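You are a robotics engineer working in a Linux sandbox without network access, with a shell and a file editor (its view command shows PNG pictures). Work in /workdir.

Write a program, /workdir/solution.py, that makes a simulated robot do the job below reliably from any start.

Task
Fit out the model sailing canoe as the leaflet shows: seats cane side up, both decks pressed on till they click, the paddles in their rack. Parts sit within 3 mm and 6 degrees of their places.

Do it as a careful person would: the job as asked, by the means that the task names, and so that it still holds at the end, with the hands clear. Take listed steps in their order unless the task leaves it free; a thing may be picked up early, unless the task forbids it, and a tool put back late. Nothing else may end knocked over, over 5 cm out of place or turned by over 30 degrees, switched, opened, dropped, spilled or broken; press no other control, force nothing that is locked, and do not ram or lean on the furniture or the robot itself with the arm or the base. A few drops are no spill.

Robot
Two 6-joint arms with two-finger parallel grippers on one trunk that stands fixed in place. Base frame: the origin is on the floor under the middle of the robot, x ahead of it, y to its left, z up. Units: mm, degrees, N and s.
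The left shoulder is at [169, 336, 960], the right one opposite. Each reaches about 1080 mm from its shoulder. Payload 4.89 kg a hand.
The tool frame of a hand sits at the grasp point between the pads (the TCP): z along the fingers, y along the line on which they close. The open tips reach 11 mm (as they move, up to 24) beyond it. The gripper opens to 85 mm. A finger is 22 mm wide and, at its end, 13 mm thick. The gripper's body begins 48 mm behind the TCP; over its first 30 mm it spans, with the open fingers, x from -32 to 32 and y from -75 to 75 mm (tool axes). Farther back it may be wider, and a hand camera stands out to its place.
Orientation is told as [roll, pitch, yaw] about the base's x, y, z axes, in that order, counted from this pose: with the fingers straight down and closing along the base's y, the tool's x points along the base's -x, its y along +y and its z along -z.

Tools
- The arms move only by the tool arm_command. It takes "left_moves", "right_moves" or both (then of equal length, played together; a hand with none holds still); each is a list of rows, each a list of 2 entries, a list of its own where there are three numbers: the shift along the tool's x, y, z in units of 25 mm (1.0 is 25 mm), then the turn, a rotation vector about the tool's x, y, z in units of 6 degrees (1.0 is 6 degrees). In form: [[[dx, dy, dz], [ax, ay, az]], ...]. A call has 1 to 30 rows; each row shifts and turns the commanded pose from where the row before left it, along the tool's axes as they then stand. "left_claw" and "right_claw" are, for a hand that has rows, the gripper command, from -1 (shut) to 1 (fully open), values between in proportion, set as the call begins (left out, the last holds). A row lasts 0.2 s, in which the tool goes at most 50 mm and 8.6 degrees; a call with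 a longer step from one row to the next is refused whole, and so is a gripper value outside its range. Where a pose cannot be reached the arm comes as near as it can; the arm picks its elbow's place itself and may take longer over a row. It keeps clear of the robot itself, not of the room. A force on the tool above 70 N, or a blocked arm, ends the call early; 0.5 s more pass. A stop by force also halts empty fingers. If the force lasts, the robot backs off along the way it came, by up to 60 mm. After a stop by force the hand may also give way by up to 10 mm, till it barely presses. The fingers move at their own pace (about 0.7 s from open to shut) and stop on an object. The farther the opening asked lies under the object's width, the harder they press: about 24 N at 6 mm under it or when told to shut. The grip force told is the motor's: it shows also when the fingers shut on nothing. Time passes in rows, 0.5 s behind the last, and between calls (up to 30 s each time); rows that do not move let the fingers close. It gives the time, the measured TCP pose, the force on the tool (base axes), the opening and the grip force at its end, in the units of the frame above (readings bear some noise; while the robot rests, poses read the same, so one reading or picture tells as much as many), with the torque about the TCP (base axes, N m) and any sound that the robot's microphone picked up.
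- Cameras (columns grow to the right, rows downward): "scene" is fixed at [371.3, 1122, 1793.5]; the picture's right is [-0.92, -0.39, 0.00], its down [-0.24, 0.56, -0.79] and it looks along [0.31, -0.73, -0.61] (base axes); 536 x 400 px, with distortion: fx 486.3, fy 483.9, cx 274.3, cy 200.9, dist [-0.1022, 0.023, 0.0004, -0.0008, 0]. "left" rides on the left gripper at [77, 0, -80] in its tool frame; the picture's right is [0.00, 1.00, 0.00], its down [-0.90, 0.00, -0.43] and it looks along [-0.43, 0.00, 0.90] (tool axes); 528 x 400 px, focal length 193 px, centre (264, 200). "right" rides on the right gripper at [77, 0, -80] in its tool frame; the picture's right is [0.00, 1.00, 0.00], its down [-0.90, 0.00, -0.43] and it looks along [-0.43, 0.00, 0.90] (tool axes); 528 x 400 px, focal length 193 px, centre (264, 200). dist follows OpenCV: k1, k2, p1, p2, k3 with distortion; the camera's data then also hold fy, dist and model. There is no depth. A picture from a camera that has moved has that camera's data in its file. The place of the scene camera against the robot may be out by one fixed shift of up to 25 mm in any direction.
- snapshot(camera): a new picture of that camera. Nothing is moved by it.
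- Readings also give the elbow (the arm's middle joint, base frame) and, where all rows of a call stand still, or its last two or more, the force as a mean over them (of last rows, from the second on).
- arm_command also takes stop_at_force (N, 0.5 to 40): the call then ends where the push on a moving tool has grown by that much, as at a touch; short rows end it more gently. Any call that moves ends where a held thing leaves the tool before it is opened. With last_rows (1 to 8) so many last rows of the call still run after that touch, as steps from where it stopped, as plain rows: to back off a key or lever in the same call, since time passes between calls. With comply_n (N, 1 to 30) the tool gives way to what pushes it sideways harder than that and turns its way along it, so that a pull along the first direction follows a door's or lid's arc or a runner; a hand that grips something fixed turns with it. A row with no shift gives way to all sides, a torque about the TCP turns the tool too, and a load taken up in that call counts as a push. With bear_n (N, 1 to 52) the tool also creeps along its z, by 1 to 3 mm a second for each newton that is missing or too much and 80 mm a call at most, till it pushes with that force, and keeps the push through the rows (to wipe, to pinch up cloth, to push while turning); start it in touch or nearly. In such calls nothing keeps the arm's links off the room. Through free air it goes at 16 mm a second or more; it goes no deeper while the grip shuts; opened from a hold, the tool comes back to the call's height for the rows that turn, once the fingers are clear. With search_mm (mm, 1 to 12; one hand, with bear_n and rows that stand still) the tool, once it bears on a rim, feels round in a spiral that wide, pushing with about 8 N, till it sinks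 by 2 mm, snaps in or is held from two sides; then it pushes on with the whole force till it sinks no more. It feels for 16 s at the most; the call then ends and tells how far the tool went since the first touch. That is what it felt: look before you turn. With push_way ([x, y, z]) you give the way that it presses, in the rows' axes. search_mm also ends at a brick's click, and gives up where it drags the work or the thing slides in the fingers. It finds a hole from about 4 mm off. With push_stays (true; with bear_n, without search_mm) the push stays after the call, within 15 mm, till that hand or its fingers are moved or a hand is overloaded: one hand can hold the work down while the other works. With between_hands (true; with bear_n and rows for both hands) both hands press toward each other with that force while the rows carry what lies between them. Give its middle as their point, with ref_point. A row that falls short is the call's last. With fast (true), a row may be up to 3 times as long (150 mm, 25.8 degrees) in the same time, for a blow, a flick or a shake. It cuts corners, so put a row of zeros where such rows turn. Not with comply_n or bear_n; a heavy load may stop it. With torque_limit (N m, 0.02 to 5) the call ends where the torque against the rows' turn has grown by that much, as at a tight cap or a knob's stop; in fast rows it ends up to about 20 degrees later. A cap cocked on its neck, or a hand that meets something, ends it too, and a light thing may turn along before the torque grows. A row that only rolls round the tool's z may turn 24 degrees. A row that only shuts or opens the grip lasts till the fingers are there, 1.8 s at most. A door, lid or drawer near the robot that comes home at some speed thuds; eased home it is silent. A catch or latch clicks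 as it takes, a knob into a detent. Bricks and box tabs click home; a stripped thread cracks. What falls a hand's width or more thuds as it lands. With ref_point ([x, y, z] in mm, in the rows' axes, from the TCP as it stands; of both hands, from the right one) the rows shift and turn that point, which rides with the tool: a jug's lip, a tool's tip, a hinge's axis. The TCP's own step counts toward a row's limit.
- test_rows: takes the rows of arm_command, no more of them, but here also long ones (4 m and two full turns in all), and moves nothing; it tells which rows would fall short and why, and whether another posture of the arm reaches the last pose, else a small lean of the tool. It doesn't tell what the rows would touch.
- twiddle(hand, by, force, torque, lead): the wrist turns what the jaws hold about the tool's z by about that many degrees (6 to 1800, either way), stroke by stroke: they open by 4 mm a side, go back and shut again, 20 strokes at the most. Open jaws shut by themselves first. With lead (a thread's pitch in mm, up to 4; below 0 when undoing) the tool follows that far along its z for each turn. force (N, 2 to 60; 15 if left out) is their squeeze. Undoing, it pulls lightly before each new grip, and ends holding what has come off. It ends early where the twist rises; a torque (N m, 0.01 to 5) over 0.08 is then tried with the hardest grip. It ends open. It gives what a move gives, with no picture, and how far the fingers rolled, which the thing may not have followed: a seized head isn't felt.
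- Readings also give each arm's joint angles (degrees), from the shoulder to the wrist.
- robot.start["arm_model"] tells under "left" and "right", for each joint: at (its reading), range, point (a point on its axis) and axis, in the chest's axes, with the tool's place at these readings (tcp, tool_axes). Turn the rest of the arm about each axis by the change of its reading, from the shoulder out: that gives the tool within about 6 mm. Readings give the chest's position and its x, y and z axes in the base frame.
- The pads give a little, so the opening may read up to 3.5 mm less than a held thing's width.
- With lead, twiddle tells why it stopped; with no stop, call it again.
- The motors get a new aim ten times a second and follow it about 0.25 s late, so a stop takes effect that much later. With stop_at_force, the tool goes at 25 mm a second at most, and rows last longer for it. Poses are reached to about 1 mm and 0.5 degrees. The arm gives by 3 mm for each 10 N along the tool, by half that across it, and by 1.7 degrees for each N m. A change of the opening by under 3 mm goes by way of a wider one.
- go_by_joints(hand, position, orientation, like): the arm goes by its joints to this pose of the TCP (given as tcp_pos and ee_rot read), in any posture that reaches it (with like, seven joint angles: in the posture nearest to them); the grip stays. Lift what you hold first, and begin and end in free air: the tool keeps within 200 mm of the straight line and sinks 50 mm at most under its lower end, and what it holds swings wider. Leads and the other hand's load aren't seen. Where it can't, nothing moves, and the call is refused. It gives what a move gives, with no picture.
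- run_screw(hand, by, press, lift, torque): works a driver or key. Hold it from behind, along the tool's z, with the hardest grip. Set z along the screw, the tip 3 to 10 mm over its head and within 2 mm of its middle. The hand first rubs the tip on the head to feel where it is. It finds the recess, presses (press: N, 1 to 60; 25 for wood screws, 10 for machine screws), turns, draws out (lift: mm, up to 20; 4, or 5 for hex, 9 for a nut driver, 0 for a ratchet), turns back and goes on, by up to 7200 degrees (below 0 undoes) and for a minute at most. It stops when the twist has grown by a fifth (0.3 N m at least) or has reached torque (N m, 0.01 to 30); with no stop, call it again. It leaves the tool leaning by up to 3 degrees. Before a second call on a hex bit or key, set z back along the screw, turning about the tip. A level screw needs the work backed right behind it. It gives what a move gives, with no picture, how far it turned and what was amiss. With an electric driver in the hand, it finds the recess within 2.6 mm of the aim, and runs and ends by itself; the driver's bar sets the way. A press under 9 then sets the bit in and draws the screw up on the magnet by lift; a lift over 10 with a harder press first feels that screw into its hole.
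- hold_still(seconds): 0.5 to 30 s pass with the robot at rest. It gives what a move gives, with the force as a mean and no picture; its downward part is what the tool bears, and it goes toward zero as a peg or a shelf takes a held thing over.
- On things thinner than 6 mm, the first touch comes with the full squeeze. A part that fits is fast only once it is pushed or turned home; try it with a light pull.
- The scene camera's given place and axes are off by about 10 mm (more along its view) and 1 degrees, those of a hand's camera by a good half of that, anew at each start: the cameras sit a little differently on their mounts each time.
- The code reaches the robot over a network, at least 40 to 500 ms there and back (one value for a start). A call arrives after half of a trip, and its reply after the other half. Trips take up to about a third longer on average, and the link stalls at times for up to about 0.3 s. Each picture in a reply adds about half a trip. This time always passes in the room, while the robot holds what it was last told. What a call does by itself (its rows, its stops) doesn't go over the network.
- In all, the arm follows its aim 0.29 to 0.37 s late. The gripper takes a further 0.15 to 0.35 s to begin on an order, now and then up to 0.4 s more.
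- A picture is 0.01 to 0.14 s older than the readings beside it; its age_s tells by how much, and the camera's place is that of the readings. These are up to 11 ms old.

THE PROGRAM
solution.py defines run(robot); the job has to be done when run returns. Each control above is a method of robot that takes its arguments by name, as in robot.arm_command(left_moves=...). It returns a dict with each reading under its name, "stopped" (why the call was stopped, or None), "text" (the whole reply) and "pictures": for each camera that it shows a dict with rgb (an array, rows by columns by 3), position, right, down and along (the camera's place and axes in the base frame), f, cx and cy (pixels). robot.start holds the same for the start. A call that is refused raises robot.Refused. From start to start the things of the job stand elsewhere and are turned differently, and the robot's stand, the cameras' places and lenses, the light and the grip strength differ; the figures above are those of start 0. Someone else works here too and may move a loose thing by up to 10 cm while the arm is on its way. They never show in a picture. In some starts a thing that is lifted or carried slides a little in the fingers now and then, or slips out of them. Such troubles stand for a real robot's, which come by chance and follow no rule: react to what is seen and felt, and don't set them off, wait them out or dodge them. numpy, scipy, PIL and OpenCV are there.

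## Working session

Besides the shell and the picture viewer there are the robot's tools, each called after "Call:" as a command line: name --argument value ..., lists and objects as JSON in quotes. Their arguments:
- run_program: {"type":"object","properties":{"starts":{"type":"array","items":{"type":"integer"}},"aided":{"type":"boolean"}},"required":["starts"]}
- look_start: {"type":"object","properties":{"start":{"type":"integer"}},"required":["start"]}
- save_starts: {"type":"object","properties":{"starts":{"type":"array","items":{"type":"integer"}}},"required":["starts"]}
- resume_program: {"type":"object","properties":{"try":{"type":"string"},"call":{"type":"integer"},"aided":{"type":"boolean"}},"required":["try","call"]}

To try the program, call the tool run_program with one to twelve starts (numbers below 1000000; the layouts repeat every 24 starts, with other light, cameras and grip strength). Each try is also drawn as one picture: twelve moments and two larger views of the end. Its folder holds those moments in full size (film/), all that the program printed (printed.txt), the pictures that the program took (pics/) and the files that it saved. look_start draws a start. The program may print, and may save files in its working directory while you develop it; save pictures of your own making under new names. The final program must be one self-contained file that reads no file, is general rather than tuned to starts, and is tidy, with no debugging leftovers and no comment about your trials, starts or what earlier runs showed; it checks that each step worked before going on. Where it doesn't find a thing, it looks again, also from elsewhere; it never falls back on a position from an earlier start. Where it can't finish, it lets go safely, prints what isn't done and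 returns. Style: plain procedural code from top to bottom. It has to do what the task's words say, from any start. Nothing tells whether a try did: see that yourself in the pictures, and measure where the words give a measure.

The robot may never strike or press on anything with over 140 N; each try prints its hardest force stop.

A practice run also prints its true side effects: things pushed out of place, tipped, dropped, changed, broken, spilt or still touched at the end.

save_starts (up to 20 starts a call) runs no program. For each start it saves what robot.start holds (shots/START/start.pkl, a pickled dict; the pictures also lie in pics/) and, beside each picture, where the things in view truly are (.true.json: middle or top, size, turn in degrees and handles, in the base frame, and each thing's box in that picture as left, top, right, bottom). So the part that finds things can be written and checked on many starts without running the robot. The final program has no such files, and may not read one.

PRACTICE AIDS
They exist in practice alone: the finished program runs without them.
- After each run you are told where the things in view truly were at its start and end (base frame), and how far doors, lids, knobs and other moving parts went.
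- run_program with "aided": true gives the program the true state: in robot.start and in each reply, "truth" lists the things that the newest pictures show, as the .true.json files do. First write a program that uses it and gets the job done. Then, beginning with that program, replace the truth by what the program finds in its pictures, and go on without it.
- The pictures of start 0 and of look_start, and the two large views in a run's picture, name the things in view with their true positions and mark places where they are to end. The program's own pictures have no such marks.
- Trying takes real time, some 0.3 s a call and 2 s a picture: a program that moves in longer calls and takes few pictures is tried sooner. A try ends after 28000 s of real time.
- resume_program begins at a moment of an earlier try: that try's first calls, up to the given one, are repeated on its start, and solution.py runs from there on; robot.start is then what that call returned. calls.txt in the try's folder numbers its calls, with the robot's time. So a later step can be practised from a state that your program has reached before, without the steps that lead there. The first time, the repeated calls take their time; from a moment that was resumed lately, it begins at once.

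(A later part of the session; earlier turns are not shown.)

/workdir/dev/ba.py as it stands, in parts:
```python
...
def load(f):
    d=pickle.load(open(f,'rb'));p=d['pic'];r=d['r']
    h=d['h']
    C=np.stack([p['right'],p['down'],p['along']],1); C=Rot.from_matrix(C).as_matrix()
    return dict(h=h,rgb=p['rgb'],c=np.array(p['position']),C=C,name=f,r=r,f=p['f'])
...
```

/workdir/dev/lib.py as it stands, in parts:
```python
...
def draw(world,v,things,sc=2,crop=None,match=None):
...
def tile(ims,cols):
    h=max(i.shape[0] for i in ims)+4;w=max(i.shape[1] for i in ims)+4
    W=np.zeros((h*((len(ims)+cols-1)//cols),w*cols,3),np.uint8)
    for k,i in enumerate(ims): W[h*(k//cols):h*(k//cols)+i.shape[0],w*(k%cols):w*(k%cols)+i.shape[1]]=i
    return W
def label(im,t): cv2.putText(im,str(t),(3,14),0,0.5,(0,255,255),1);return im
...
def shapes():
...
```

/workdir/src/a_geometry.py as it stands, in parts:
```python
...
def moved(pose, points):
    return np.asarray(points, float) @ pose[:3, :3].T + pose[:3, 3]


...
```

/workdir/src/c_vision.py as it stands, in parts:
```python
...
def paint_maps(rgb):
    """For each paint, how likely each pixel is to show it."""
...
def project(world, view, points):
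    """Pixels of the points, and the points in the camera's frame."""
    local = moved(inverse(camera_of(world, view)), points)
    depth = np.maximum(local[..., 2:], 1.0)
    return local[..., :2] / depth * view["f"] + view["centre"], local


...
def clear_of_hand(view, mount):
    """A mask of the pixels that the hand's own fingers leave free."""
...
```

```bash
cd /workdir && cat src/g_job.py dev/wrap.py dev/lib.py dev/p2.py
```

```text
# ---------------------------------------------------------------- moving parts

SLIGHTLY = np.array([1, 1, 0.4, 0.5, 0.5, 1.5])
JUST_TAKEN = np.array([1.0, 0.5, 0.5, 0.7, 1.0, 0.7])
CARRIED = np.array([0.3, 0.2, 0.2, 0.15, 0.25, 0.2])
SLID = np.array([4, 0.3, 4, 0.4, 7, 0.6])


def still_held(world):
    """Whether the fingers still close on the part; if not, it is no longer known where it is."""
    held = world["held"]
    if held and gap_of(world, held["hand"]) < held["width"] - 2.5:
        world["poses"].pop(held["name"], None)
        world["held"] = None
    return world["held"] is not None


def measure_grip(world, spread):
    """Looks how the held part sits in the fingers. Returns the picture."""
    held = world["held"]
    view, name = look(world, held["hand"]), held["name"]
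    pads, evidence = view["tool"] @ shift(z=finger_tip(view["gap"]) - 5), evidence_for(world, name, [view])
    found = refined(world, name, world["poses"][name], [view], evidence, spread, pads)
    seeds = scattered(world, np.tile(world["poses"][name], (400, 1, 1)), SLID, pads)
    slid = search(world, name, seeds, [view], evidence, SLID / 2, pads, keep=(5, 3))
    world["poses"][name] = slid[0] if merit(slid) > merit(found) + 0.2 else found[0]
    held["pose"] = inverse(view["tool"]) @ world["poses"][name]
    return view


def let_go(world):
    """Opens the fingers a little and lifts them off the part."""
    held, world["held"] = world["held"], None
    tool = tool_of(world, held["hand"])
    world["poses"][held["name"]] = tool @ held["pose"]
    command(world, held["hand"], [STILL] * 4, min(held["width"] + 8, held["opening"]))
    glide(world, held["hand"], rising(tool, HOVER), 4)


def take(world, name, plan, views):
    """Grips a part as planned and lifts it. Returns whether it is held."""
    hand = plan["hand"]
    if not travel(world, hand, rising(world["poses"][name] @ plan["grip"], HOVER), plan["opening"]):
        return False
    view = look(world, hand)
    if merit(refined(world, name, world["poses"][name], [view], evidence_for(world, name, [view]), SLIGHTLY)) < 0.55:
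        return False
    pose = world["poses"][name] = fit_edges(world, name, world["poses"][name], [*views, view], SLIGHTLY, reaches=(3, 2, 2))[0]
    target = pose @ plan["grip"]
    target[2, 3] += max(0, world["table"] + 1 - lowest(target[None], plan["width"])[0])
    settle(world, hand, rising(target, HOVER - 8), 0.7)
    if not glide(world, hand, target, 3, stop_at_force=4) or not settle(world, hand, target):
        glide(world, hand, rising(target, HOVER))
        return False
    command(world, hand, [STILL] * 4, 0)
    world["held"] = {"name": name, "hand": hand, "pose": inverse(target) @ pose, "width": plan["width"], "opening": plan["opening"], "from": pose}
    if abs(gap_of(world, hand) - plan["width"]) > 2.5 or not glide(world, hand, rising(target, HOVER), 4, stop_at_force=10):
        if still_held(world):
            let_go(world)
        else:
            glide(world, hand, rising(target, HOVER), gap=plan["opening"])
        return False
    measure_grip(world, JUST_TAKEN)
    return still_held(world)


def set_down(world, goal):
    """Lowers the held part to a pose on the table, or as near to it as the fingers allow, and lets go."""
    held = world["held"]
    target = goal @ inverse(held["pose"])
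    target[2, 3] += max(0, world["table"] + 1 - lowest(target[None], held["width"], load_of(world, held["hand"]))[0])
    travel(world, held["hand"], rising(target, HOVER))
    if still_held(world):
        glide(world, held["hand"], target, 2.5, stop_at_force=3)
    if still_held(world):
        let_go(world)


def aim(world, place):
    """Looks at the held part and at what it goes on. Returns the tool's pose with the part in its place, or None."""
    view, support = measure_grip(world, CARRIED), PLACES[world["held"]["name"]][0]
    seen, met = fit_edges(world, support, world["poses"][support], [view], [0.4, 0.4, 0.15, 0.03, 0.03, 0.1], reaches=(3, 2, 2))
    return seen @ place @ inverse(world["held"]["pose"]) if met > 0.25 else None


def press_home(world, seat):
    """Lowers the held part till it bears, and feels for its place if it stays up. Returns whether it went home."""
    hand, name = world["held"]["hand"], world["held"]["name"]
    rows = int(12 + PLACES[name][2] / 2.5)
    for force, count, options in ((3, rows, {}), (5, 5, {"search_mm": 2}), (12 if name in DECKS else 4, rows, {})):
        clicked = bear_down(world, hand, force, count, **options)
        if not still_held(world):
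            return False
        if clicked if name in DECKS else tool_of(world, hand)[2, 3] < seat[2, 3] + 1.3:
            return True
    return False


def insert(world, goal):
    """Carries the held part to its place and sets it in. Returns whether it went home."""
    held = world["held"]
    hand, (support, _, depth) = held["hand"], PLACES[held["name"]]
    place = inverse(world["poses"][support]) @ goal
    for _ in range(3):
        seat = world["poses"][support] @ place @ inverse(held["pose"])
        if not travel(world, hand, shift(z=depth + 22) @ seat) or not still_held(world):
            break
        for height in (depth + 3, depth + 2):
            seat = aim(world, place)
            if seat is None or not settle(world, hand, shift(z=height) @ seat, 0.25) or not still_held(world):
                break
        else:
            if press_home(world, seat):
                let_go(world)
                return True
        if not still_held(world):
            break
        if seat is None:
            survey(world)
        else:
            glide(world, hand, shift(z=depth + 22) @ seat, 3, stop_at_force=10)
    if still_held(world):
        set_down(world, held["from"])
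    return False


# ---------------------------------------------------------------- the job

def in_place(world, name, pose):
    """Whether a part at that pose sits in its place; tall parts may lean in their holes, and decks must have clicked."""
    most_distance, most_angle = (2.5, 5.5) if name in IN_BLOCK or name in DECKS else (1.6, 4)
    gaps = [apart(pose, goal) for goal in goals_of(world, name)]
    return any(distance < most_distance and angle < most_angle for distance, angle in gaps) and (name not in DECKS or name in world["clicked"])


def fit_part(world, name):
    """Brings a part to its place, by way of a free spot if it can't be gripped well where it lies."""
    for _ in range(8):
        views = locate(world, name)
        if not views:
            break
        if in_place(world, name, world["poses"][name]):
            world["fitted"].append(name)
            return True
        part = lying_on(world, name) or name
        plan = plan_fitting(world, name, world["poses"][name]) if part == name else None
        if plan:
            if take(world, name, plan, views) and insert(world, plan["goal"]) and name in DECKS:
                world["clicked"].append(name)
            continue
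        views = views if part == name else locate(world, part)
        plan = views and plan_shifting(world, part)
        if plan and take(world, part, plan, views):
            set_down(world, plan["goal"])
    return False


def check_canoe(world):
    """Looks the canoe over; a part that no longer seems to be in its place doesn't count as fitted."""
    views = close_views(world, "hull")
    for name in list(world["fitted"]):
        pose, met = fit_edges(world, name, world["poses"][name], views, SLIGHTLY)
        if met < 0.3 or not in_place(world, name, pose):
            world["fitted"].remove(name)


def run(robot):
    world = {"robot": robot, "reading": robot.start, "chest": np.array(robot.start["chest position"]), "table": TABLE_HEIGHT,
             "random": np.random.default_rng(0), "shapes": build_shapes(), "mount": {hand: np.eye(4) for hand in SIDES},
             "poses": {}, "held": None, "fitted": [], "clicked": []}
    survey(world)
    if "hull" in world["poses"] and all(fit_part(world, name) for name in PLACES):
        check_canoe(world)
        all(name in world["fitted"] or fit_part(world, name) for name in PLACES)
    for hand in SIDES:
        travel(world, hand, parking(hand))
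    missing = [name for name in PLACES if name not in world["fitted"]]
    print("Not fitted: " + ", ".join(missing) if missing else "The canoe is fitted out.")


# ================= development only
import pickle as _pk, time as _time
np.set_printoptions(precision=1, suppress=True, linewidth=200)
_D = {"n": 0, "t0": _time.time(), "w": None, "truth": None}
def _log(*a):
    w = _D["w"]
    print("[%4.0f %4.0f p%d]" % (w["reading"]["time"] if w else 0, _time.time() - _D["t0"], _D["n"]), *a, flush=True)
def _wrap(name, after):
    f = globals()[name]
    def g(world, *a, **k):
        _D["w"] = world
        before = {"poses": dict(world["poses"]), "held": world["held"] and dict(world["held"])}
        r = f(world, *a, **k)
        after(world, r, before, *a, **k)
        return r
    globals()[name] = g
def _look(w, v, b, hand):
    v["id"] = _D["n"]
    _pk.dump({"view": {k: (np.uint8(x) if k == "rgb" else x) for k, x in v.items() if k not in ("paints", "free")},
              "world": {k: x for k, x in w.items() if k not in ("robot", "shapes", "reading", "random")}}, open("v%03d.pkl" % _D["n"], "wb"))
    _D["n"] += 1
_wrap("look", _look)
def _cmd(w, r, b, hand, rows, gap=None, **k):
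    R = w["reading"]
    extra = [l for l in R["text"].split("\n") if l and not l.startswith(("left_", "right_", "chest", "time", "left joints", "right joints"))]
    if extra: _log("   !", hand, k, extra, "gap", R[hand + "_finger_gap"], R[hand + "_tcp_pos"])
_wrap("command", _cmd)
_wrap("find_near", lambda w, r, b, n, p, v: _log("near", n, r[0][:3, 3], "hd %.0f tilt %.0f" % (heading(r[0]), np.degrees(np.arccos(min(1, r[0][2, 2])))), "moved %.1f/%.1f" % apart(r[0], p), "met %.2f col %.2f" % r[1:], [x.get("id") for x in v][:4]))
_wrap("find_hull", lambda w, r, b, v: _log("hull", r, r and (w["poses"]["hull"][:3, 3], round(heading(w["poses"]["hull"]), 2)), [difference(m, np.eye(4)) for m in w["mount"].values()]))
_wrap("survey", lambda w, r, b: _log("survey: missing", [n for n in w["shapes"] if n not in w["poses"]]))
_wrap("travel", lambda w, r, b, h, t, g=None: r or _log("** travel failed", h, t[:3, 3], tool_of(w, h)[:3, 3]))
_wrap("settle", lambda w, r, b, h, p, t=.35: apart(tool_of(w, h), p)[0] > max(.6, t) and _log("   settle off", difference(tool_of(w, h), p)))
def _plan(w, r, b, n, *a):
    _log("plan", n, r and (r["hand"], "cost %.1f w %.0f open %.0f" % (r["cost"], r["width"], r["opening"]), state_of(w, r["hand"], w["poses"][n] @ r["grip"]), "to", state_of(w, r["hand"], r["goal"] @ r["grip"])))
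_wrap("plan_fitting", _plan); _wrap("plan_shifting", _plan)
_wrap("take", lambda w, r, b, n, p, v: _log("take" if r else "** take failed", n, "gap", gap_of(w, p["hand"])))
def _grip(w, v, b, spread):
    n = w["held"]["name"]; p = w["poses"][n]
    _, met, col = refined(w, n, p, [v], evidence_for(w, n, [v]), CARRIED / 5)
    _log("   grip", n, "change", difference(w["held"]["pose"], b["held"]["pose"]), "met %.2f col %.2f" % (met, col), "gap", v["gap"])
_wrap("measure_grip", _grip)
def _aim(w, r, b, place):
    s = PLACES[w["held"]["name"]][0]
    _D["seat"] = r
    _log("   aim", None if r is None else difference(r, w["poses"][s] @ place @ inverse(w["held"]["pose"])))
_wrap("aim", _aim)
_wrap("bear_down", lambda w, r, b, h, f, n, **k: _log("   bear", f, k, "off", difference(tool_of(w, h), _D["seat"]), "F", w["reading"].get(h + "_mean force") or w["reading"][h + "_ft_force"], "click" * r))
_wrap("insert", lambda w, r, b, g: _log("insert" if r else "** insert failed"))
def _inp(w, r, b, n, p):
    g = min(goals_of(w, n), key=lambda g: apart(p, g)[1])
    if apart(p, g)[0] < 20: _log("in place" if r else "** not in place", n, difference(p, g))
_wrap("in_place", _inp)
_wrap("fit_part", lambda w, r, b, n: _log("=====" if r else "** FAILED", n))
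import glob,pickle,sys,time,os
for _f in sorted(glob.glob('/workdir/src/[a-y]_*.py')): exec(compile(open(_f).read(),_f,'exec'))
np.set_printoptions(precision=2,suppress=True,linewidth=200)
def rpyT(p,r):
    T=np.eye(4);T[:3,:3]=Rotation.from_euler('xyz',r,degrees=True).as_matrix()@np.diag([-1.,1,-1]);T[:3,3]=p;return T
def loadv(f,world=None):
    d=pickle.load(open(f,'rb'));p=d['pic'];r=d['r'];h=d['h']
    told=np.eye(4);told[:3,:3]=Rotation.from_matrix(np.stack([p['right'],p['down'],p['along']],1)).as_matrix();told[:3,3]=p['position']
    v=dict(hand=h,rgb=np.float32(p['rgb']),told=told,tool=rpyT(r[h+'_tcp_pos'],r[h+'_ee_rot']),gap=r[h+'_finger_gap'],f=p['f'],centre=np.array([p['cx']-.5,p['cy']-.5]),name=f,truth=d.get('truth'))
    v['paints']=paint_maps(v['rgb']);v['free']=clear_of_hand(v,world['mount'][h] if world else np.eye(4))
    return v
def draw(world,v,things,sc=2,crop=None,match=None):
    im=cv2.resize(np.uint8(v['rgb'])[...,::-1],None,fx=sc,fy=sc,interpolation=cv2.INTER_CUBIC)
    im=np.ascontiguousarray(im);allp=[]
    for n,T in things.items():
        e,o=visible_edges(world,v,n,T)
        px=project(world,v,moved(T,e[:,:3]))[0];allp.append(project(world,v,moved(T,world['shapes'][n]['corners']))[0])
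        for (x,y),oo in zip((px+.5)*sc-.5,o): cv2.circle(im,(int(x*16),int(y*16)),10 if sc>2 else 4,(255,0,255) if oo else (255,255,0),-1,cv2.LINE_AA,4)
    if crop:
        c=(np.vstack(allp).min(0)+np.vstack(allp).max(0))/2 if isinstance(crop,int) else crop[1:]
        r=crop if isinstance(crop,int) else crop[0]
        im=cv2.getRectSubPix(im,(int(r*sc),int(r*sc)),(float(round(c[0]*sc)+.5),float(round(c[1]*sc)+.5)))
    return im
def tile(ims,cols):
    h=max(i.shape[0] for i in ims)+4;w=max(i.shape[1] for i in ims)+4
    W=np.zeros((h*((len(ims)+cols-1)//cols),w*cols,3),np.uint8)
    for k,i in enumerate(ims): W[h*(k//cols):h*(k//cols)+i.shape[0],w*(k%cols):w*(k%cols)+i.shape[1]]=i
    return W
def label(im,t): cv2.putText(im,str(t),(3,14),0,0.5,(0,255,255),1);return im
def truth(s): return pickle.load(open('/workdir/data/%d/truth.pk'%s,'rb'))
def edge_report(recs,shape,groups=None):
    """recs: (edges, outline, offset, weight, lever in the model's frame). Prints how each edge should move."""
    e,o,off,w,lv=[np.concatenate([r[i] for r in recs]) for i in range(5)]
    ids=e[:,14].astype(int) if groups is None else groups(e)
    for k in np.unique(ids):
      for oo in (True,False):
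        m=(ids==k)&(w>0.06)&(o==oo)
        if m.sum()<25: continue
        d=np.zeros(3)
        for sc in (1,.7,.5,.5):
            W=w[m]/(1+((off[m]-lv[m]@d)/sc)**2);A=lv[m].T*W
            d=np.linalg.solve(A@lv[m]+np.eye(3)*W.sum()*0.003,A@off[m])
        r=off[m]-lv[m]@d
        print(k,'out' if oo else 'cre','at',e[m,:3].mean(0).round(1),'n',m.sum(),'frac %.2f'%(m.sum()/((ids==k)&(o==oo)).sum()),'move',d,'bias %.2f mad %.2f w %.2f'%(np.median(off[m]),np.median(np.abs(r)),w[m].mean()))
TN={'short seat':'short seat','long seat':'long seat','yoke':'carrying yoke','mast thwart':'mast thwart','floor board':'floor board','bow deck':'bow deck','stern deck':'stern deck','rest':'parts rest','block':'parts block','leaflet':'canoe leaflet','hull':'canoe hull'}
def true_poses(s):
    T=truth(s);P={}
    for n,k in TN.items():
        if k not in T: continue
        t=T[k];c=t['centre'];y=t['yaw']
        if n=='hull': P[n]=shift(c[0]-24,c[1],740)
        elif n in('rest','block'): P[n]=shift(c[0],c[1],740)@turn('z',y)
        elif n=='leaflet': P[n]=shift(c[0],c[1],740)@turn('z',y+90)
        elif 'deck' in n: P[n]=shift(c[0],c[1],c[2]-12)@turn('z',y+180*('stern' in n))@shift(-2)
        elif n=='floor board': P[n]=shift(*c)@turn('z',y)
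        else: P[n]=shift(*c)@turn('z',y+90)
    if 'block' in P:
        for n,T_ in IN_BLOCK.items(): P[n]=P['block']@T_
    return P
_SH=None
def shapes():
    global _SH
    if _SH is None:
        key=hash_src=open('/workdir/src/a_geometry.py').read()+open('/workdir/src/b_models.py').read()
        try:
            k,_SH=pickle.load(open('/tmp/shapes.pkl','rb'));assert k==key
        except Exception:
            _SH=build_shapes();pickle.dump((key,_SH),open('/tmp/shapes.pkl','wb'))
    return _SH
def calworld(s):
    T,m=pickle.load(open('/workdir/dev/cal.pkl','rb'))[s]
    return dict(shapes=shapes(),poses={'hull':T},mount=m,random=np.random.default_rng(0),table=T[2,3])
def views(s,w,pat='s??'): return [loadv(f,w) for f in sorted(glob.glob('/workdir/data/%d/%s.pkl'%(s,pat)))]
def symdiff(n,A,B):
    c=[np.eye(4)]
    if n in PLANKS or n in('rest','block') or 'paddle' in n: c.append(turn('z',180))
    return min((apart(A@k,B) for k in c),key=lambda a:a[1])
from lib import *
import lib
from multiprocessing import Pool
shapes();PP=pickle.load(open('poses.pkl','rb'))
class Fake:
    def __init__(s,st):
        s.T={h:rpyT(st[h+'_tcp_pos'],st[h+'_ee_rot']) for h in SIDES};s.g={h:85. for h in SIDES};s.rows=0;s.calls=0
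    def read(s):
        r={'stopped':None,'text':''}
        for h in SIDES:
            r[h+'_tcp_pos']=s.T[h][:3,3].tolist();r[h+'_ee_rot']=Rotation.from_matrix((s.T[h]@FINGERS_DOWN)[:3,:3]).as_euler('xyz',degrees=True);r[h+'_finger_gap']=s.g[h]
        return r
    def arm_command(s,**k):
        s.calls+=1
        for h in SIDES:
            for d,a in k.get(h+'_moves',[]):
                assert np.linalg.norm(d)<=2 and np.linalg.norm(a)*6<=8.6,(d,a)
                s.T[h]=s.T[h]@shift(*np.array(d)*25)@spin(np.array(a)*6);s.rows+=1
            if h+'_claw' in k: s.g[h]=(k[h+'_claw']+1)*42.5
        return s.read()
def one(s):
    w=calworld(s);w['poses']=dict(PP[s]);w.update(chest=np.array([0,0,960.]),held=None,fitted=[]);o=[];t=time.time()
    R=w['robot']=Fake(pickle.load(open('/workdir/shots/%d/start.pkl'%s,'rb')));w['reading']=R.read()
    lib.look=lambda w,h:dict(hand=h,told=tool_of(w,h)@CAMERA)
    if len(lib.overview(w))<8:o.append('**overview')
    def views(n):
        if len(lib.close_views(w,n))<2:o.append('**views '+n)
    def move(n,p,depth):
        h=p['hand'];T=w['poses'][n]@p['grip']
        if not travel(w,h,rising(T,HOVER),p['opening']): o.append('**to '+n)
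        R.T[h]=rising(T,HOVER);R.g[h]=p['width'];w['reading']=R.read();w['held']=dict(name=n,hand=h,pose=inverse(p['grip']))
        if not travel(w,h,shift(z=depth)@p['goal']@p['grip']): o.append('**carry '+n)
        w['held']=None;w['poses'][n]=p['goal'];R.T[h]=rising(p['goal']@p['grip'],HOVER);R.g[h]=min(p['width']+8,p['opening']);w['reading']=R.read()
    for n in PLACES:
        for k in range(3):
            views(n);m=lying_on(w,n) or n
            p=plan_fitting(w,n,w['poses'][n]) if m==n else None
            if p:
                move(n,p,PLACES[n][2]+22);w['fitted'].append(n)
                if p['cost']>4:o.append('%s %.1f'%(n,p['cost']))
                break
            t0=time.time();p=plan_shifting(w,m)
            if not p: o.append('**noshift '+m);break
            o.append('shift %s %.1f w%.0f (%.0fs)'%(m,p['cost'],p['width'],time.time()-t0));move(m,p,HOVER)
        w['poses'][n]=goals_of(w,n)[0];views(n)
    views('hull')
    return '%d %.0fs rows %d calls %d '%(s,time.time()-t,R.rows,R.calls)+' | '.join(o)
with Pool(2) as p:
    for r in p.imap(one,map(int,sys.argv[1:])): print(r,flush=True)
```

Call:
run_program --starts '[4]'

```text
start 4: the program ran to its end; ended at 815 s after 376 calls; force stops 0; side effects: none; picture: runs/015_start4/film.png
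truly, at the start (base frame, mm): short seat middle [830.0, 384.0, 744.0], turned 102.0 degrees; carrying yoke middle [930.0, 274.0, 760.0], turned -77.0 degrees; long seat middle [942.0, 218.0, 760.0], turned -77.0 degrees; mast thwart middle [759.0, 385.0, 744.0], turned -7.0 degrees; floor board middle [911.0, 37.0, 744.0], turned -93.0 degrees; mast middle [947.0, -204.0, 838.0], turned -96.0 degrees; pennant middle [925.0, -405.0, 783.0], turned 84.0 degrees; paddle middle [936.0, -302.0, 811.0], turned -6.0 degrees; paddle middle [932.0, -343.0, 811.0], turned -6.0 degrees; bow deck middle [769.0, -314.0, 752.0], turned -176.0 degrees; stern deck middle [666.0, 313.0, 752.0], turned -119.0 degrees; canoe hull middle [722.0, 10.0, 789.0], turned -90.0 degrees
truly, at the end (base frame, mm): short seat middle [698.0, 122.0, 813.0], turned 90.0 degrees; carrying yoke middle [698.0, 10.0, 813.0], turned -90.0 degrees; long seat middle [942.0, 218.0, 760.0], turned -77.0 degrees; mast thwart middle [759.0, 385.0, 744.0], turned -7.0 degrees; floor board middle [699.0, 10.0, 784.0], turned -90.0 degrees; mast middle [947.0, -204.0, 838.0], turned -96.0 degrees; pennant middle [925.0, -405.0, 783.0], turned 84.0 degrees; paddle middle [936.0, -302.0, 811.0], turned -6.0 degrees; paddle middle [932.0, -343.0, 811.0], turned -6.0 degrees; bow deck middle [769.0, -314.0, 752.0], turned -176.0 degrees; stern deck middle [666.0, 313.0, 752.0], turned -119.0 degrees
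[ 732  923 p89] near long seat [941.9 217.5 761.7] hd -167 tilt 0 moved 0.2/0.2 met 0.84 col 0.99 [81, 82, 83, 84]
[ 732  924 p89] near bow deck [ 771.3 -314.5  741.2] hd -176 tilt 1 moved 0.3/0.0 met 0.83 col 0.80 [81, 82, 83, 84]
[ 732  925 p89] near stern deck [664.2 311.  741.1] hd 62 tilt 0 moved 0.3/0.1 met 0.83 col 0.73 [81, 82, 83, 84]
[ 732  926 p89] near mast thwart [758.8 384.6 744.7] hd -97 tilt 0 moved 0.5/0.4 met 0.89 col 0.85 [81, 82, 83, 84]
[ 732  928 p89] near yoke [705.8 627.8 732.7] hd -147 tilt 39 moved 0.4/0.7 met 0.39 col 0.38 [81, 82, 83, 84]
[ 732  931 p89] near rest [919.2 318.  740.9] hd 103 tilt 0 moved 0.1/0.0 met 0.85 col 0.89 [81, 82, 83, 84]
[ 782  979 p97] hull True (array([698. ,   9.9, 741.1]), np.float64(0.08)) [array([ 2.3, -2.7,  8.6, -0.3,  0.1, -0.3]), array([-4.7,  1.7,  0.1, -0.6, -0.1, -0.1])]
[ 782  980 p97] near leaflet [1121.1   54.   746.6] hd -4 tilt 0 moved 0.5/0.1 met 0.90 col 0.71 [89, 90, 91, 92]
[ 782  984 p97] near rest [919.3 318.4 740.8] hd 103 tilt 0 moved 0.5/0.1 met 0.83 col 0.83 [89, 90, 91, 92]
[ 782  985 p97] near block [ 937.1 -303.7  740.4] hd -96 tilt 0 moved 0.6/0.1 met 0.88 col 0.86 [89, 90, 91, 92]
[ 782  987 p97] near mast [ 941.1 -259.5  746.8] hd 84 tilt 4 moved 0.2/0.1 met 0.84 col 0.53 [89, 90, 91, 92]
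[ 782  988 p97] near fore paddle [ 936.2 -304.   746.1] hd -6 tilt 2 moved 0.4/0.2 met 0.79 col 0.36 [89, 90, 91, 92]
[ 782  990 p97] near aft paddle [ 932.  -344.6  745.9] hd -5 tilt 2 moved 0.3/0.4 met 0.69 col 0.26 [89, 90, 91, 92]
[ 782  991 p97] near pennant [ 927.6 -388.   746.2] hd -96 tilt 2 moved 0.5/0.4 met 0.70 col 0.21 [89, 90, 91, 92]
[ 782  993 p97] near long seat [941.9 218.  761.6] hd -167 tilt 0 moved 0.5/0.3 met 0.76 col 0.97 [89, 90, 91, 92]
[ 782  994 p97] near bow deck [ 771.2 -314.1  740.7] hd -176 tilt 1 moved 0.6/0.1 met 0.86 col 0.80 [89, 90, 91, 92]
[ 782  996 p97] near stern deck [664.6 311.4 741. ] hd 61 tilt 0 moved 0.5/0.1 met 0.86 col 0.70 [89, 90, 91, 92]
[ 782  997 p97] near mast thwart [758.5 385.3 745.4] hd -97 tilt 0 moved 1.0/0.6 met 0.80 col 0.79 [89, 90, 91, 92]
[ 782 1001 p97] near yoke [690.5 157.1 740.7] hd 13 tilt 1 moved 1.8/28.2 met 0.55 col 0.27 [89, 90, 91, 92]
[ 782 1005 p97] near rest [919.3 318.5 740.7] hd 103 tilt 0 moved 0.1/0.0 met 0.83 col 0.83 [89, 90, 91, 92]
[ 782 1005 p97] survey: missing ['yoke']
[ 782 1005 p97] ** FAILED yoke
Not fitted: yoke, long seat, mast thwart, bow deck, stern deck, aft paddle, fore paddle, mast, pennant
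```

```bash
cd /workdir && head -80 runs/015_start4/printed.txt | cut -c1-260
```

```text
[  31   41 p8] near hull [692.5   7.3 747.1] hd -0 tilt 0 moved 0.9/0.2 met 0.48 col 0.56 [0, 1, 2, 3]
[  80   85 p16] hull True (array([698. ,   9.9, 741.1]), np.float64(0.08)) [array([ 2.3, -2.7,  8.6, -0.3,  0.1, -0.3]), array([-4.7,  1.7,  0.1, -0.6, -0.1, -0.1])]
[  80   86 p16] near leaflet [1121.1   53.6  746.3] hd -4 tilt 0 moved 0.2/0.1 met 0.87 col 0.91 [0, 1, 2, 3]
[  80   93 p16] near rest [919.1 318.  741.2] hd 103 tilt 0 moved 0.0/0.1 met 0.75 col 0.60 [0, 1, 2, 3]
[  80   96 p16] near block [ 936.8 -304.3  740.6] hd -96 tilt 1 moved 0.1/0.1 met 0.78 col 0.67 [0, 1, 2, 3]
[  80  102 p16] near floor board [911.   36.9 745.7] hd 87 tilt 0 moved 0.1/2.0 met 0.81 col 1.05 [0, 1, 2, 3]
[  80  105 p16] near long seat [942.2 217.6 761.2] hd -167 tilt 0 moved 0.0/0.2 met 0.79 col 0.99 [0, 1, 2, 3]
[  80  108 p16] near short seat [829.5 383.6 745.4] hd -168 tilt 0 moved 0.1/1.3 met 0.77 col 0.97 [0, 1, 2, 3]
[  80  110 p16] near bow deck [ 771.1 -314.4  741.4] hd -176 tilt 1 moved 0.0/0.0 met 0.84 col 0.82 [0, 1, 2, 3]
[  80  112 p16] near stern deck [664.4 311.2 741.1] hd 62 tilt 0 moved 0.1/0.0 met 0.90 col 0.71 [0, 1, 2, 3]
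[  80  116 p16] near yoke [929.5 274.4 760.9] hd -167 tilt 0 moved 0.1/3.6 met 0.81 col 0.83 [0, 1, 2, 3]
[  80  118 p16] near mast thwart [758.5 385.  745.2] hd -97 tilt 0 moved 0.1/1.4 met 0.83 col 0.90 [0, 1, 2, 3]
[  80  122 p16] near rest [919.1 318.  741.2] hd 103 tilt 0 moved 0.0/0.0 met 0.83 col 0.88 [0, 1, 2, 3]
[  80  122 p16] survey: missing []
[ 120  150 p18] near floor board [911.1  36.7 745.5] hd 87 tilt 0 moved 0.3/0.5 met 0.88 col 0.90 [16, 17]
[ 120  151 p18] plan floor board ('left', 'cost 3.5 w 26 open 38', array([911.4,  40.9, 769.7, -23.7,   1.5,  87. ]), 'to', array([698.1,  14.2, 809.4, -24. ,   0. ,  90.1]))
[ 138  170 p20]    grip floor board change [ 0.4 -0.1 -0.  -0.1 -0.3  0.2] met 0.81 col 0.73 gap 26.1
[ 138  170 p20] take floor board gap 26.1
[ 143  177 p21]    grip floor board change [ 0.2  0.1  0.  -0.   0.  -0. ] met 0.84 col 0.66 gap 26.1
[ 143  177 p21]    aim [-0.1  0.3 -0.  -0.   0.  -0. ]
[ 149  185 p22]    grip floor board change [ 0. -0.  0.  0. -0. -0.] met 0.82 col 0.53 gap 26.1
[ 149  185 p22]    aim [-0.2  0.3 -0.   0.   0.  -0. ]
[ 154  192 p22]    settle off [-1.2 -0.7 -0.7  0.1 -0.1 -0.2]
[ 159  197 p22]    bear 3 {} off [ 0.  -0.5  1.9  0.2 -0.1 -0.2] F [0.82, 1.55, 0.74] 
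[ 176  227 p22]    ! left {'bear_n': 5, 'push_way': [-0.408330460381385, 0.0015931953828862422, 0.9128327869074371], 'search_mm': 2} ['the left tool went since the first touch: [1.5, 1.1, -1.0]'] gap 26.1 [699.2, 15.7, 807.9]
[ 176  227 p22]    bear 5 {'search_mm': 2} off [ 1.3  0.5 -1.2 -1.   0.6 -1.3] F [-0.33, 0.3, 4.21] 
[ 181  232 p22] insert
[ 188  241 p24] near floor board [698.6   9.6 784.7] hd 90 tilt 0 moved 1.0/1.9 met 0.81 col 0.66 [22, 23]
[ 188  241 p24] in place floor board [ 0.6 -0.3 -0.4 -0.  -0.3 -0. ]
[ 188  241 p24] ===== floor board
[ 198  252 p26] near short seat [830.2 383.8 744.5] hd -168 tilt 0 moved 1.1/0.4 met 0.85 col 0.89 [24, 25]
[ 198  252 p26] plan short seat ('left', 'cost 0.8 w 26 open 38', array([830.1, 383.7, 766.8,   0.3,  -0.2,  12.5]), 'to', array([698. , 121.9, 836.4,  -0. ,   0. ,   0.1]))
[ 214  265 p27]    settle off [ 0.8 -0.1 -0.1 -0.1  0.1 -0. ]
[ 218  272 p28]    grip short seat change [ 0.4  0.   0.1  0.   0.3 -0.3] met 0.69 col 0.30 gap 26.0
[ 218  272 p28] take short seat gap 26.0
[ 223  279 p29]    grip short seat change [ 0.1 -0.1  0.   0.   0.1 -0. ] met 0.72 col 0.38 gap 26.0
[ 223  279 p29]    aim [ 0.1 -0.2 -0.   0.   0.  -0. ]
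[ 227  285 p30]    grip short seat change [-0.  -0.  -0.1  0.  -0.1  0. ] met 0.60 col 0.32 gap 26.0
[ 227  285 p30]    aim [ 0.2 -0.1 -0.   0.  -0.  -0. ]
[ 236  298 p30]    bear 3 {} off [ 0.6  0.4 -0.  -0.1  0.1  0.1] F [-0.72, 0.19, 1.79] 
[ 240  301 p30] insert
[ 247  310 p32] near short seat [698.2 122.1 813.9] hd 180 tilt 0 moved 0.6/0.4 met 0.80 col 0.83 [30, 31]
[ 247  310 p32] in place short seat [ 0.2  0.2 -0.1 -0.1 -0.2 -0.3]
[ 247  310 p32] ===== short seat
[ 258  323 p34] near yoke [929.3 274.1 760.7] hd -167 tilt 1 moved 0.3/0.8 met 0.74 col 0.82 [32, 33]
[ 258  323 p34] plan yoke ('left', 'cost -0.1 w 14 open 26', array([929.1, 274.2, 779.4,  -0. ,  -0.6,  12.9]), 'to', array([698.1,   9.9, 832.8,  -0. ,   0. ,   0.1]))
[ 275  338 p35]    settle off [ 0.3  0.  -1.4  0.3 -0.  -0. ]
[ 280  345 p36]    grip yoke change [-0.6 -0.2 -0.4 -0.  -0.4 -0.2] met 0.83 col 0.82 gap 13.8
[ 280  345 p36] take yoke gap 13.8
[ 285  352 p37]    grip yoke change [ 0.1  0.3 -0.   0.  -0.1  0.1] met 0.74 col 0.73 gap 13.8
[ 285  352 p37]    aim [ 0.1  0.5 -0.1  0.  -0.  -0. ]
[ 291  361 p38]    grip yoke change [ 0.  -0.1 -0.1 -0.  -0.1 -0. ] met 0.63 col 0.65 gap 13.8
[ 291  361 p38]    aim [ 0.2  0.2 -0.1  0.  -0.  -0.1]
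[ 296  368 p38]    settle off [-0.2  0.4 -0.7  0.  -0.1 -0.4]
[ 300  373 p38]    bear 3 {} off [-0.1 -0.1  1.8 -0.1  0.  -0.3] F [0.23, -0.52, 2.1] 
[ 305  383 p38]    ! left {'bear_n': 5, 'push_way': [-0.01221700083524717, 0.001745198111449739, 0.9999238466874082], 'search_mm': 2} ['the left tool went since the first touch: [-0.7, 0.3, -2.9]', 'stopped in row 5 (left hand): it sank and bears again, or is 
[ 305  383 p38]    bear 5 {'search_mm': 2} off [-0.7  0.5 -1.1 -0.3 -2.4 -0.1] F [-0.57, -0.6, 4.33] 
[ 310  388 p38] insert
[ 316  396 p40] near yoke [702.   10.7 813.8] hd -179 tilt 1 moved 3.8/2.7 met 0.52 col 0.63 [38, 39]
[ 316  396 p40] ** not in place yoke [ 3.9  0.8 -0.2  0.9 -0.1  0.5]
[ 316  396 p40] plan yoke ('left', 'cost -0.2 w 14 open 26', array([702. ,  10.4, 832.5,   0.9,  -0. ,   0.6]), 'to', array([698.1,   9.9, 832.8,  -0. ,   0. ,   0.1]))
[ 327  406 p41]    settle off [ 0.4  1.   0.6  0.  -0.  -0.2]
[ 339  420 p42]    grip yoke change [ 0.8 -0.3  0.5 -0.   1.9  0.2] met 0.73 col 0.66 gap 14.1
[ 339  420 p42] take yoke gap 14.1
[ 340  424 p43]    grip yoke change [ 0.2  0.1  0.1  0.   0.1 -0. ] met 0.73 col 0.69 gap 14.1
[ 340  424 p43]    aim [-0.   0.1 -0.1  0.  -0.  -0. ]
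[ 346  431 p43]    settle off [-0.3  0.2  0.9  0.   0.1 -0.2]
[ 346  432 p44]    grip yoke change [0.1 0.1 0.1 0.  0.1 0. ] met 0.70 col 0.69 gap 14.1
[ 346  432 p44]    aim [-0.   0.2 -0.2  0.  -0.  -0.1]
[ 351  439 p44]    settle off [ 0.7 -0.6 -0.  -0.4 -0.1  0.3]
[ 355  445 p44]    bear 3 {} off [ 1.  -0.6  5.4 -0.4  0.   0.3] F [0.24, 0.09, 2.64] 
[ 361  456 p44]    ! left {'bear_n': 5, 'push_way': [0.03489949670250096, 0.006977007502815375, 0.9993664725696064], 'search_mm': 2} ['the left tool went since the first touch: [0.8, 0.1, -6.9]', 'stopped in row 5 (left hand): it sank and bears again, or is he
[ 361  456 p44]    bear 5 {'search_mm': 2} off [ 1.8 -0.6 -1.3 -0.5 -1.4 -0.2] F [1.77, 0.9, 3.96] 
[ 366  461 p44] insert
[ 372  469 p46] near yoke [692.6   9.6 814.9] hd -179 tilt 7 moved 8.0/6.3 met 0.67 col 0.63 [44, 45]
[ 372  469 p46] ** not in place yoke [-5.5 -0.3  0.8 -5.8 -4.4  1. ]
[ 372  469 p46] plan yoke ('left', 'cost -0.2 w 14 open 26', array([691.2,  11.5, 833.4,  -5.8,  -4.4,   1.1]), 'to', array([698.1,   9.9, 832.8,  -0. ,   0. ,   0.1]))
[ 389  485 p47]    settle off [-0.8  0.9 -0.6  0.6 -0.2  0.1]
[ 394  494 p48]    grip yoke change [-8.6 -0.4  6.6 -0.   2.2 -0.5] met 0.65 col 0.83 gap 14.5
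[ 394  494 p48] take yoke gap 14.5
```

View /workdir/runs/015_start4/film.png

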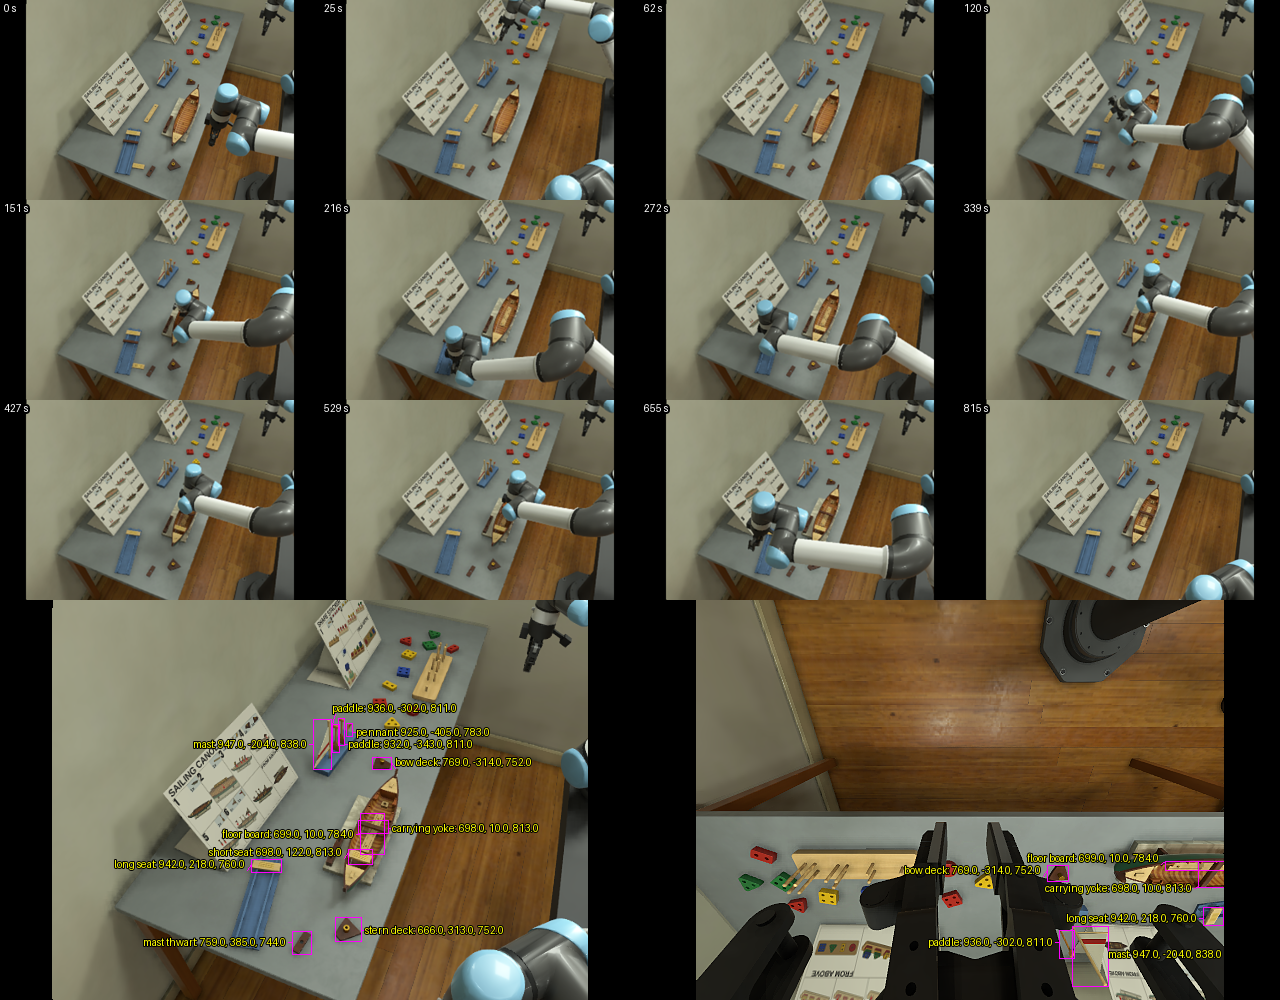

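```bash
cd /workdir && sed -n 80,150p runs/015_start4/printed.txt | cut -c1-200; ls runs/015_start4 | head -20; sed -n 40,75p runs/015_start4/calls.txt | cut -c1-250
```

```text
[ 394  494 p48] take yoke gap 14.5
[ 396  498 p49]    grip yoke change [-0.  -0.1 -0.   0.  -0.   0. ] met 0.67 col 0.81 gap 14.5
[ 396  498 p49]    aim [ 0.1  0.1 -0.1  0.  -0.  -0. ]
[ 402  506 p49]    settle off [ 0.5 -0.  -0.5 -0.2 -0.  -0.1]
[ 402  508 p50]    grip yoke change [ 0.   0.  -0.   0.  -0.1  0. ] met 0.48 col 0.75 gap 14.5
[ 402  508 p50]    aim [ 0.2 -0.  -0.   0.  -0.  -0. ]
[ 407  515 p50]    settle off [ 0.5 -0.3  0.7  0.1  0.  -0.2]
[ 411  520 p50]    bear 3 {} off [ 0.3 -0.3 -1.5 -0.   0.1 -0.2] F [-0.14, 0.07, 1.54] 
[ 416  525 p50] insert
[ 422  533 p52] near yoke [694.   10.2 816.7] hd -180 tilt 0 moved 6.3/0.7 met 0.58 col 0.58 [50, 51]
[ 422  533 p52] ** not in place yoke [-4.1  0.3  2.6  0.1 -0.1  0.4]
[ 422  533 p52] plan yoke ('left', 'cost -0.2 w 14 open 26', array([693.9,  10.1, 835.4,   0.1,  -0.1,   0.5]), 'to', array([698.1,   9.9, 832.8,  -0. ,   0. ,   0.1]))
[ 438  548 p53]    settle off [-0.3  0.7 -1.   0.2 -0.  -0.1]
[ 442  555 p54]    grip yoke change [ 0.4 -0.   0.2  0.   0.8 -0. ] met 0.70 col 0.73 gap 14.3
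[ 442  555 p54] take yoke gap 14.3
[ 444  558 p55]    grip yoke change [-0.2 -0.1 -0.1 -0.  -0.   0. ] met 0.67 col 0.74 gap 14.3
[ 444  559 p55]    aim [-0.   0.1 -0.1  0.  -0.  -0. ]
[ 450  568 p56]    grip yoke change [ 0.  0. -0.  0.  0. -0.] met 0.66 col 0.68 gap 14.3
[ 450  568 p56]    aim [ 0.1  0.2 -0.2  0.   0.  -0.1]
[ 459  579 p56]    bear 3 {} off [ 0.3 -0.3  5.   0.  -0.5 -0.3] F [-0.97, 0.15, 2.36] 
[ 464  588 p56]    ! left {'bear_n': 5, 'push_way': [0.022687333572781358, -0.0, 0.9997426093226985], 'search_mm': 2} ['the left tool went since the first touch: [-1.9, 0.5, -6.4]', 'stopped in row 5 
[ 464  588 p56]    bear 5 {'search_mm': 2} off [-1.8  0.4 -1.7 -0.2  0.3 -0.2] F [-1.49, -0.04, 4.09] 
[ 469  591 p56] insert
[ 475  600 p58] near yoke [694.2  10.8 814.7] hd 180 tilt 18 moved 3.3/17.8 met 0.60 col 0.66 [56, 57]
[ 475  600 p58] ** not in place yoke [-3.9  0.9  0.6 17.4  2.8 -1. ]
[ 475  600 p58] plan yoke ('left', 'cost -0.1 w 14 open 26', array([695. ,   5.2, 832.6,  17.4,   2.7,  -0.9]), 'to', array([698.1,   9.9, 832.8,  -0. ,   0. ,   0.1]))
[ 486  610 p59]    settle off [-0.3 -0.6  1.2  0.1  0.2  0. ]
[ 493  615 p59]    settle off [ 1.1  0.8 -0.8 -0.3 -0.   0.2]
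[ 498  624 p60]    grip yoke change [-7.9  0.6 -1.4  0.6  3.9 -1. ] met 0.53 col 0.58 gap 15.4
[ 498  624 p60] take yoke gap 15.4
[ 501  629 p61]    grip yoke change [ 0.  -0.1  0.  -0.  -0.   0.1] met 0.55 col 0.63 gap 15.4
[ 501  629 p61]    aim [ 0.2  0.3 -0.1  0.  -0.  -0. ]
[ 508  639 p62]    grip yoke change [ 0.1  0.   0.   0.  -0.  -0. ] met 0.55 col 0.68 gap 14.2
[ 508  639 p62]    aim [ 0.2  0.2  0.1  0.   0.  -0. ]
[ 513  645 p62]    settle off [-0.6  0.7  0.9  0.1 -0.  -0.1]
[ 516  650 p62]    bear 3 {} off [-0.5  0.5  4.7  0.1  0.1 -0.1] F [0.07, 0.02, 2.2] 
[ 525  667 p62]    ! left {'bear_n': 5, 'push_way': [0.06627390040000013, -0.013931484042957546, 0.9977042066054106], 'search_mm': 2} ['the left tool went since the first touch: [-7.3, 1.4, -1.6]'] ga
[ 525  667 p62]    bear 5 {'search_mm': 2} off [-7.8  2.1  2.7 -0.5  0.4  1.1] F [-0.47, -0.35, 4.66] 
[ 528  674 p62]    bear 4 {} off [-7.7  2.2  2.8 -0.4  0.5  1.1] F [0.41, -4.55, 4.29] 
[ 532  682 p63]    grip yoke change [-0.2 -1.3  9.1  0.2  0.9 -0.3] met 0.64 col 0.82 gap 13.8
[ 532  682 p63]    aim [-0.2  0.2 -0.1  0.  -0.  -0.1]
[ 538  691 p64]    grip yoke change [-0.  -0.1 -0.1  0.  -0.1 -0. ] met 0.55 col 0.82 gap 13.8
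[ 538  691 p64]    aim [ 0.  -0.  -0.2  0.  -0.  -0. ]
[ 544  697 p64]    settle off [ 0.9 -0.2  0.2  0.1  0.1 -0.3]
[ 547  703 p64]    bear 3 {} off [ 0.5 -0.4 -5.1  0.1 -0.3 -0.2] F [-0.48, 0.02, 1.02] 
[ 552  707 p64] insert
[ 558  716 p66] near yoke [692.6  10.1 816.3] hd 179 tilt 8 moved 9.6/8.3 met 0.65 col 0.60 [64, 65]
[ 558  716 p66] ** not in place yoke [-5.5  0.2  2.2 -7.   4.1 -0.3]
[ 558  716 p66] plan yoke ('left', 'cost -0.2 w 14 open 26', array([694. ,  12.4, 834.8,  -7. ,   4.2,  -0.3]), 'to', array([698.1,   9.9, 832.8,  -0. ,   0. ,   0.1]))
[ 573  728 p67]    settle off [-0.4 -0.8 -0.3  0.2  0.1  0.1]
[ 578  735 p68]    grip yoke change [-0.4 -0.4  0.1 -0.1  0.2 -0.5] met 0.78 col 0.66 gap 14.3
[ 578  735 p68] take yoke gap 14.3
[ 579  739 p69]    grip yoke change [-0.1  0.1 -0.  -0.  -0.   0. ] met 0.69 col 0.70 gap 14.3
[ 579  739 p69]    aim [ 0.   0.1 -0.1  0.  -0.  -0. ]
[ 585  746 p69]    settle off [-0.1  0.2  0.8 -0.   0.  -0. ]
[ 585  747 p70]    grip yoke change [ 0.  -0.1 -0.  -0.  -0.   0. ] met 0.61 col 0.60 gap 14.3
[ 585  747 p70]    aim [ 0.1  0.1 -0.2  0.  -0.  -0.1]
[ 591  753 p70]    settle off [ 0.6 -0.1 -0.6 -0.  -0.  -0. ]
[ 594  758 p70]    bear 3 {} off [ 0.4 -0.2  0.4 -0.1  0.1 -0. ] F [-0.87, -0.1, 1.59] 
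[ 599  761 p70] insert
[ 605  769 p72] near yoke [694.2   9.6 815.2] hd -179 tilt 50 moved 4.4/49.7 met 0.61 col 0.65 [70, 71]
[ 605  769 p72] ** not in place yoke [-3.9 -0.3  1.1 49.6  1.5  0.1]
[ 605  772 p72] plan yoke None
[ 605  780 p72] plan yoke ('left', 'cost 0.4 w 14 open 26', array([ 697. ,   -8. ,  830.2,   48.7,   15.2, -174.3]), 'to', array([696. ,   9.9, 837.3,  -0. , -12. ,   0.1]))
[ 605  780 p72] plan yoke ('right', 'cost 3.0 w 14 open 26', array([694.9,  -6.5, 833.3,  41.6,   1.6,   0.3]), 'to', array([854.7,   9.9, 769.1,  -0. ,  -8. ,  90. ]))
[ 644  810 p73] ** take failed yoke gap 26.1
[ 677  844 p81] hull True (array([698. ,   9.9, 741.1]), np.float64(0.08)) [array([ 2.3, -2.7,  8.6, -0.3,  0.1, -0.3]), array([-4.7,  1.7,  0.1, -0.6, -0.1, -0.1])]
[ 677  845 p81] near leaflet [1121.    53.8  746.6] hd -4 tilt 0 moved 0.4/0.1 met 0.90 col 0.90 [73, 74, 75, 76]
[ 677  849 p81] near rest [919.2 318.1 741.2] hd 103 tilt 0 moved 0.1/0.1 met 0.86 col 0.91 [73, 74, 75, 76]
[ 677  851 p81] near block [ 936.9 -304.4  740.5] hd -96 tilt 0 moved 0.1/0.1 met 0.81 col 0.87 [73, 74, 75, 76]
[ 677  852 p81] near mast [ 941.2 -259.5  746.7] hd 84 tilt 3 moved 0.4/0.8 met 0.83 col 0.61 [73, 74, 75, 76]
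calls.txt
film
film.png
pics
printed.txt
solution.py
v000.pkl
v001.pkl
v002.pkl
v003.pkl
v004.pkl
v005.pkl
v006.pkl
v007.pkl
v008.pkl
v009.pkl
v010.pkl
v011.pkl
v012.pkl
v013.pkl
40 126.3 s snapshot
41 128.2 s arm_command
42 131.0 s arm_command
43 132.2 s arm_command
44 133.5 s arm_command
45 135.5 s arm_command
46 138.3 s arm_command
47 138.3 s snapshot
48 143.1 s arm_command
49 143.2 s snapshot
50 145.6 s arm_command
51 146.8 s arm_command
52 148.0 s arm_command
53 149.1 s arm_command
54 149.2 s snapshot
55 151.0 s arm_command
56 152.2 s arm_command
57 153.4 s arm_command
58 154.5 s arm_command
59 158.7 s arm_command
60 176.2 s arm_command
61 178.4 s arm_command
62 181.2 s arm_command
63 183.8 s arm_command
64 183.8 s snapshot
65 188.4 s arm_command
66 188.5 s snapshot
67 193.7 s arm_command
68 193.8 s snapshot
69 198.1 s arm_command
70 198.2 s snapshot
71 203.3 s arm_command
72 203.3 s snapshot
73 205.2 s arm_command
74 206.3 s arm_command
75 208.9 s arm_command
```

```bash
cd /workdir && cat >> dev/lib.py <<'EOF'
def rv(run,k):
    """view k of a run, with its world"""
    d=pickle.load(open(glob.glob('/workdir/runs/%03d_*/v%03d.pkl'%(run,k))[0] if isinstance(run,int) else '%s/v%03d.pkl'%(run,k),'rb'));v=d['view'];w=d['world']
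    w.update(shapes=shapes(),random=np.random.default_rng(0))
    v['rgb']=np.float32(v['rgb']);v['paints']=paint_maps(v['rgb']);v['free']=clear_of_hand(v,w['mount'][v['hand']])
    return w,v
EOF
cat > dev/s1.py <<'EOF'
from lib import *
run=int(sys.argv[1]);n=sys.argv[2];ims=[]
for k in map(int,sys.argv[3:]):
    w,v=rv(run,k);T=w['poses'][n]
    c=project(w,v,moved(T,w['shapes'][n]['middle'][None]))[0][0]
    ims.append(label(draw(w,v,{},3,(200,*c)) ,k));ims.append(draw(w,v,{n:T},3,(200,*c)))
cv2.imwrite('/tmp/a.png',tile(ims,2))
EOF
cd dev && export OMP_NUM_THREADS=1 OPENBLAS_NUM_THREADS=1 && python3 s1.py 15 yoke 38 39
```

```text
(no output)
```

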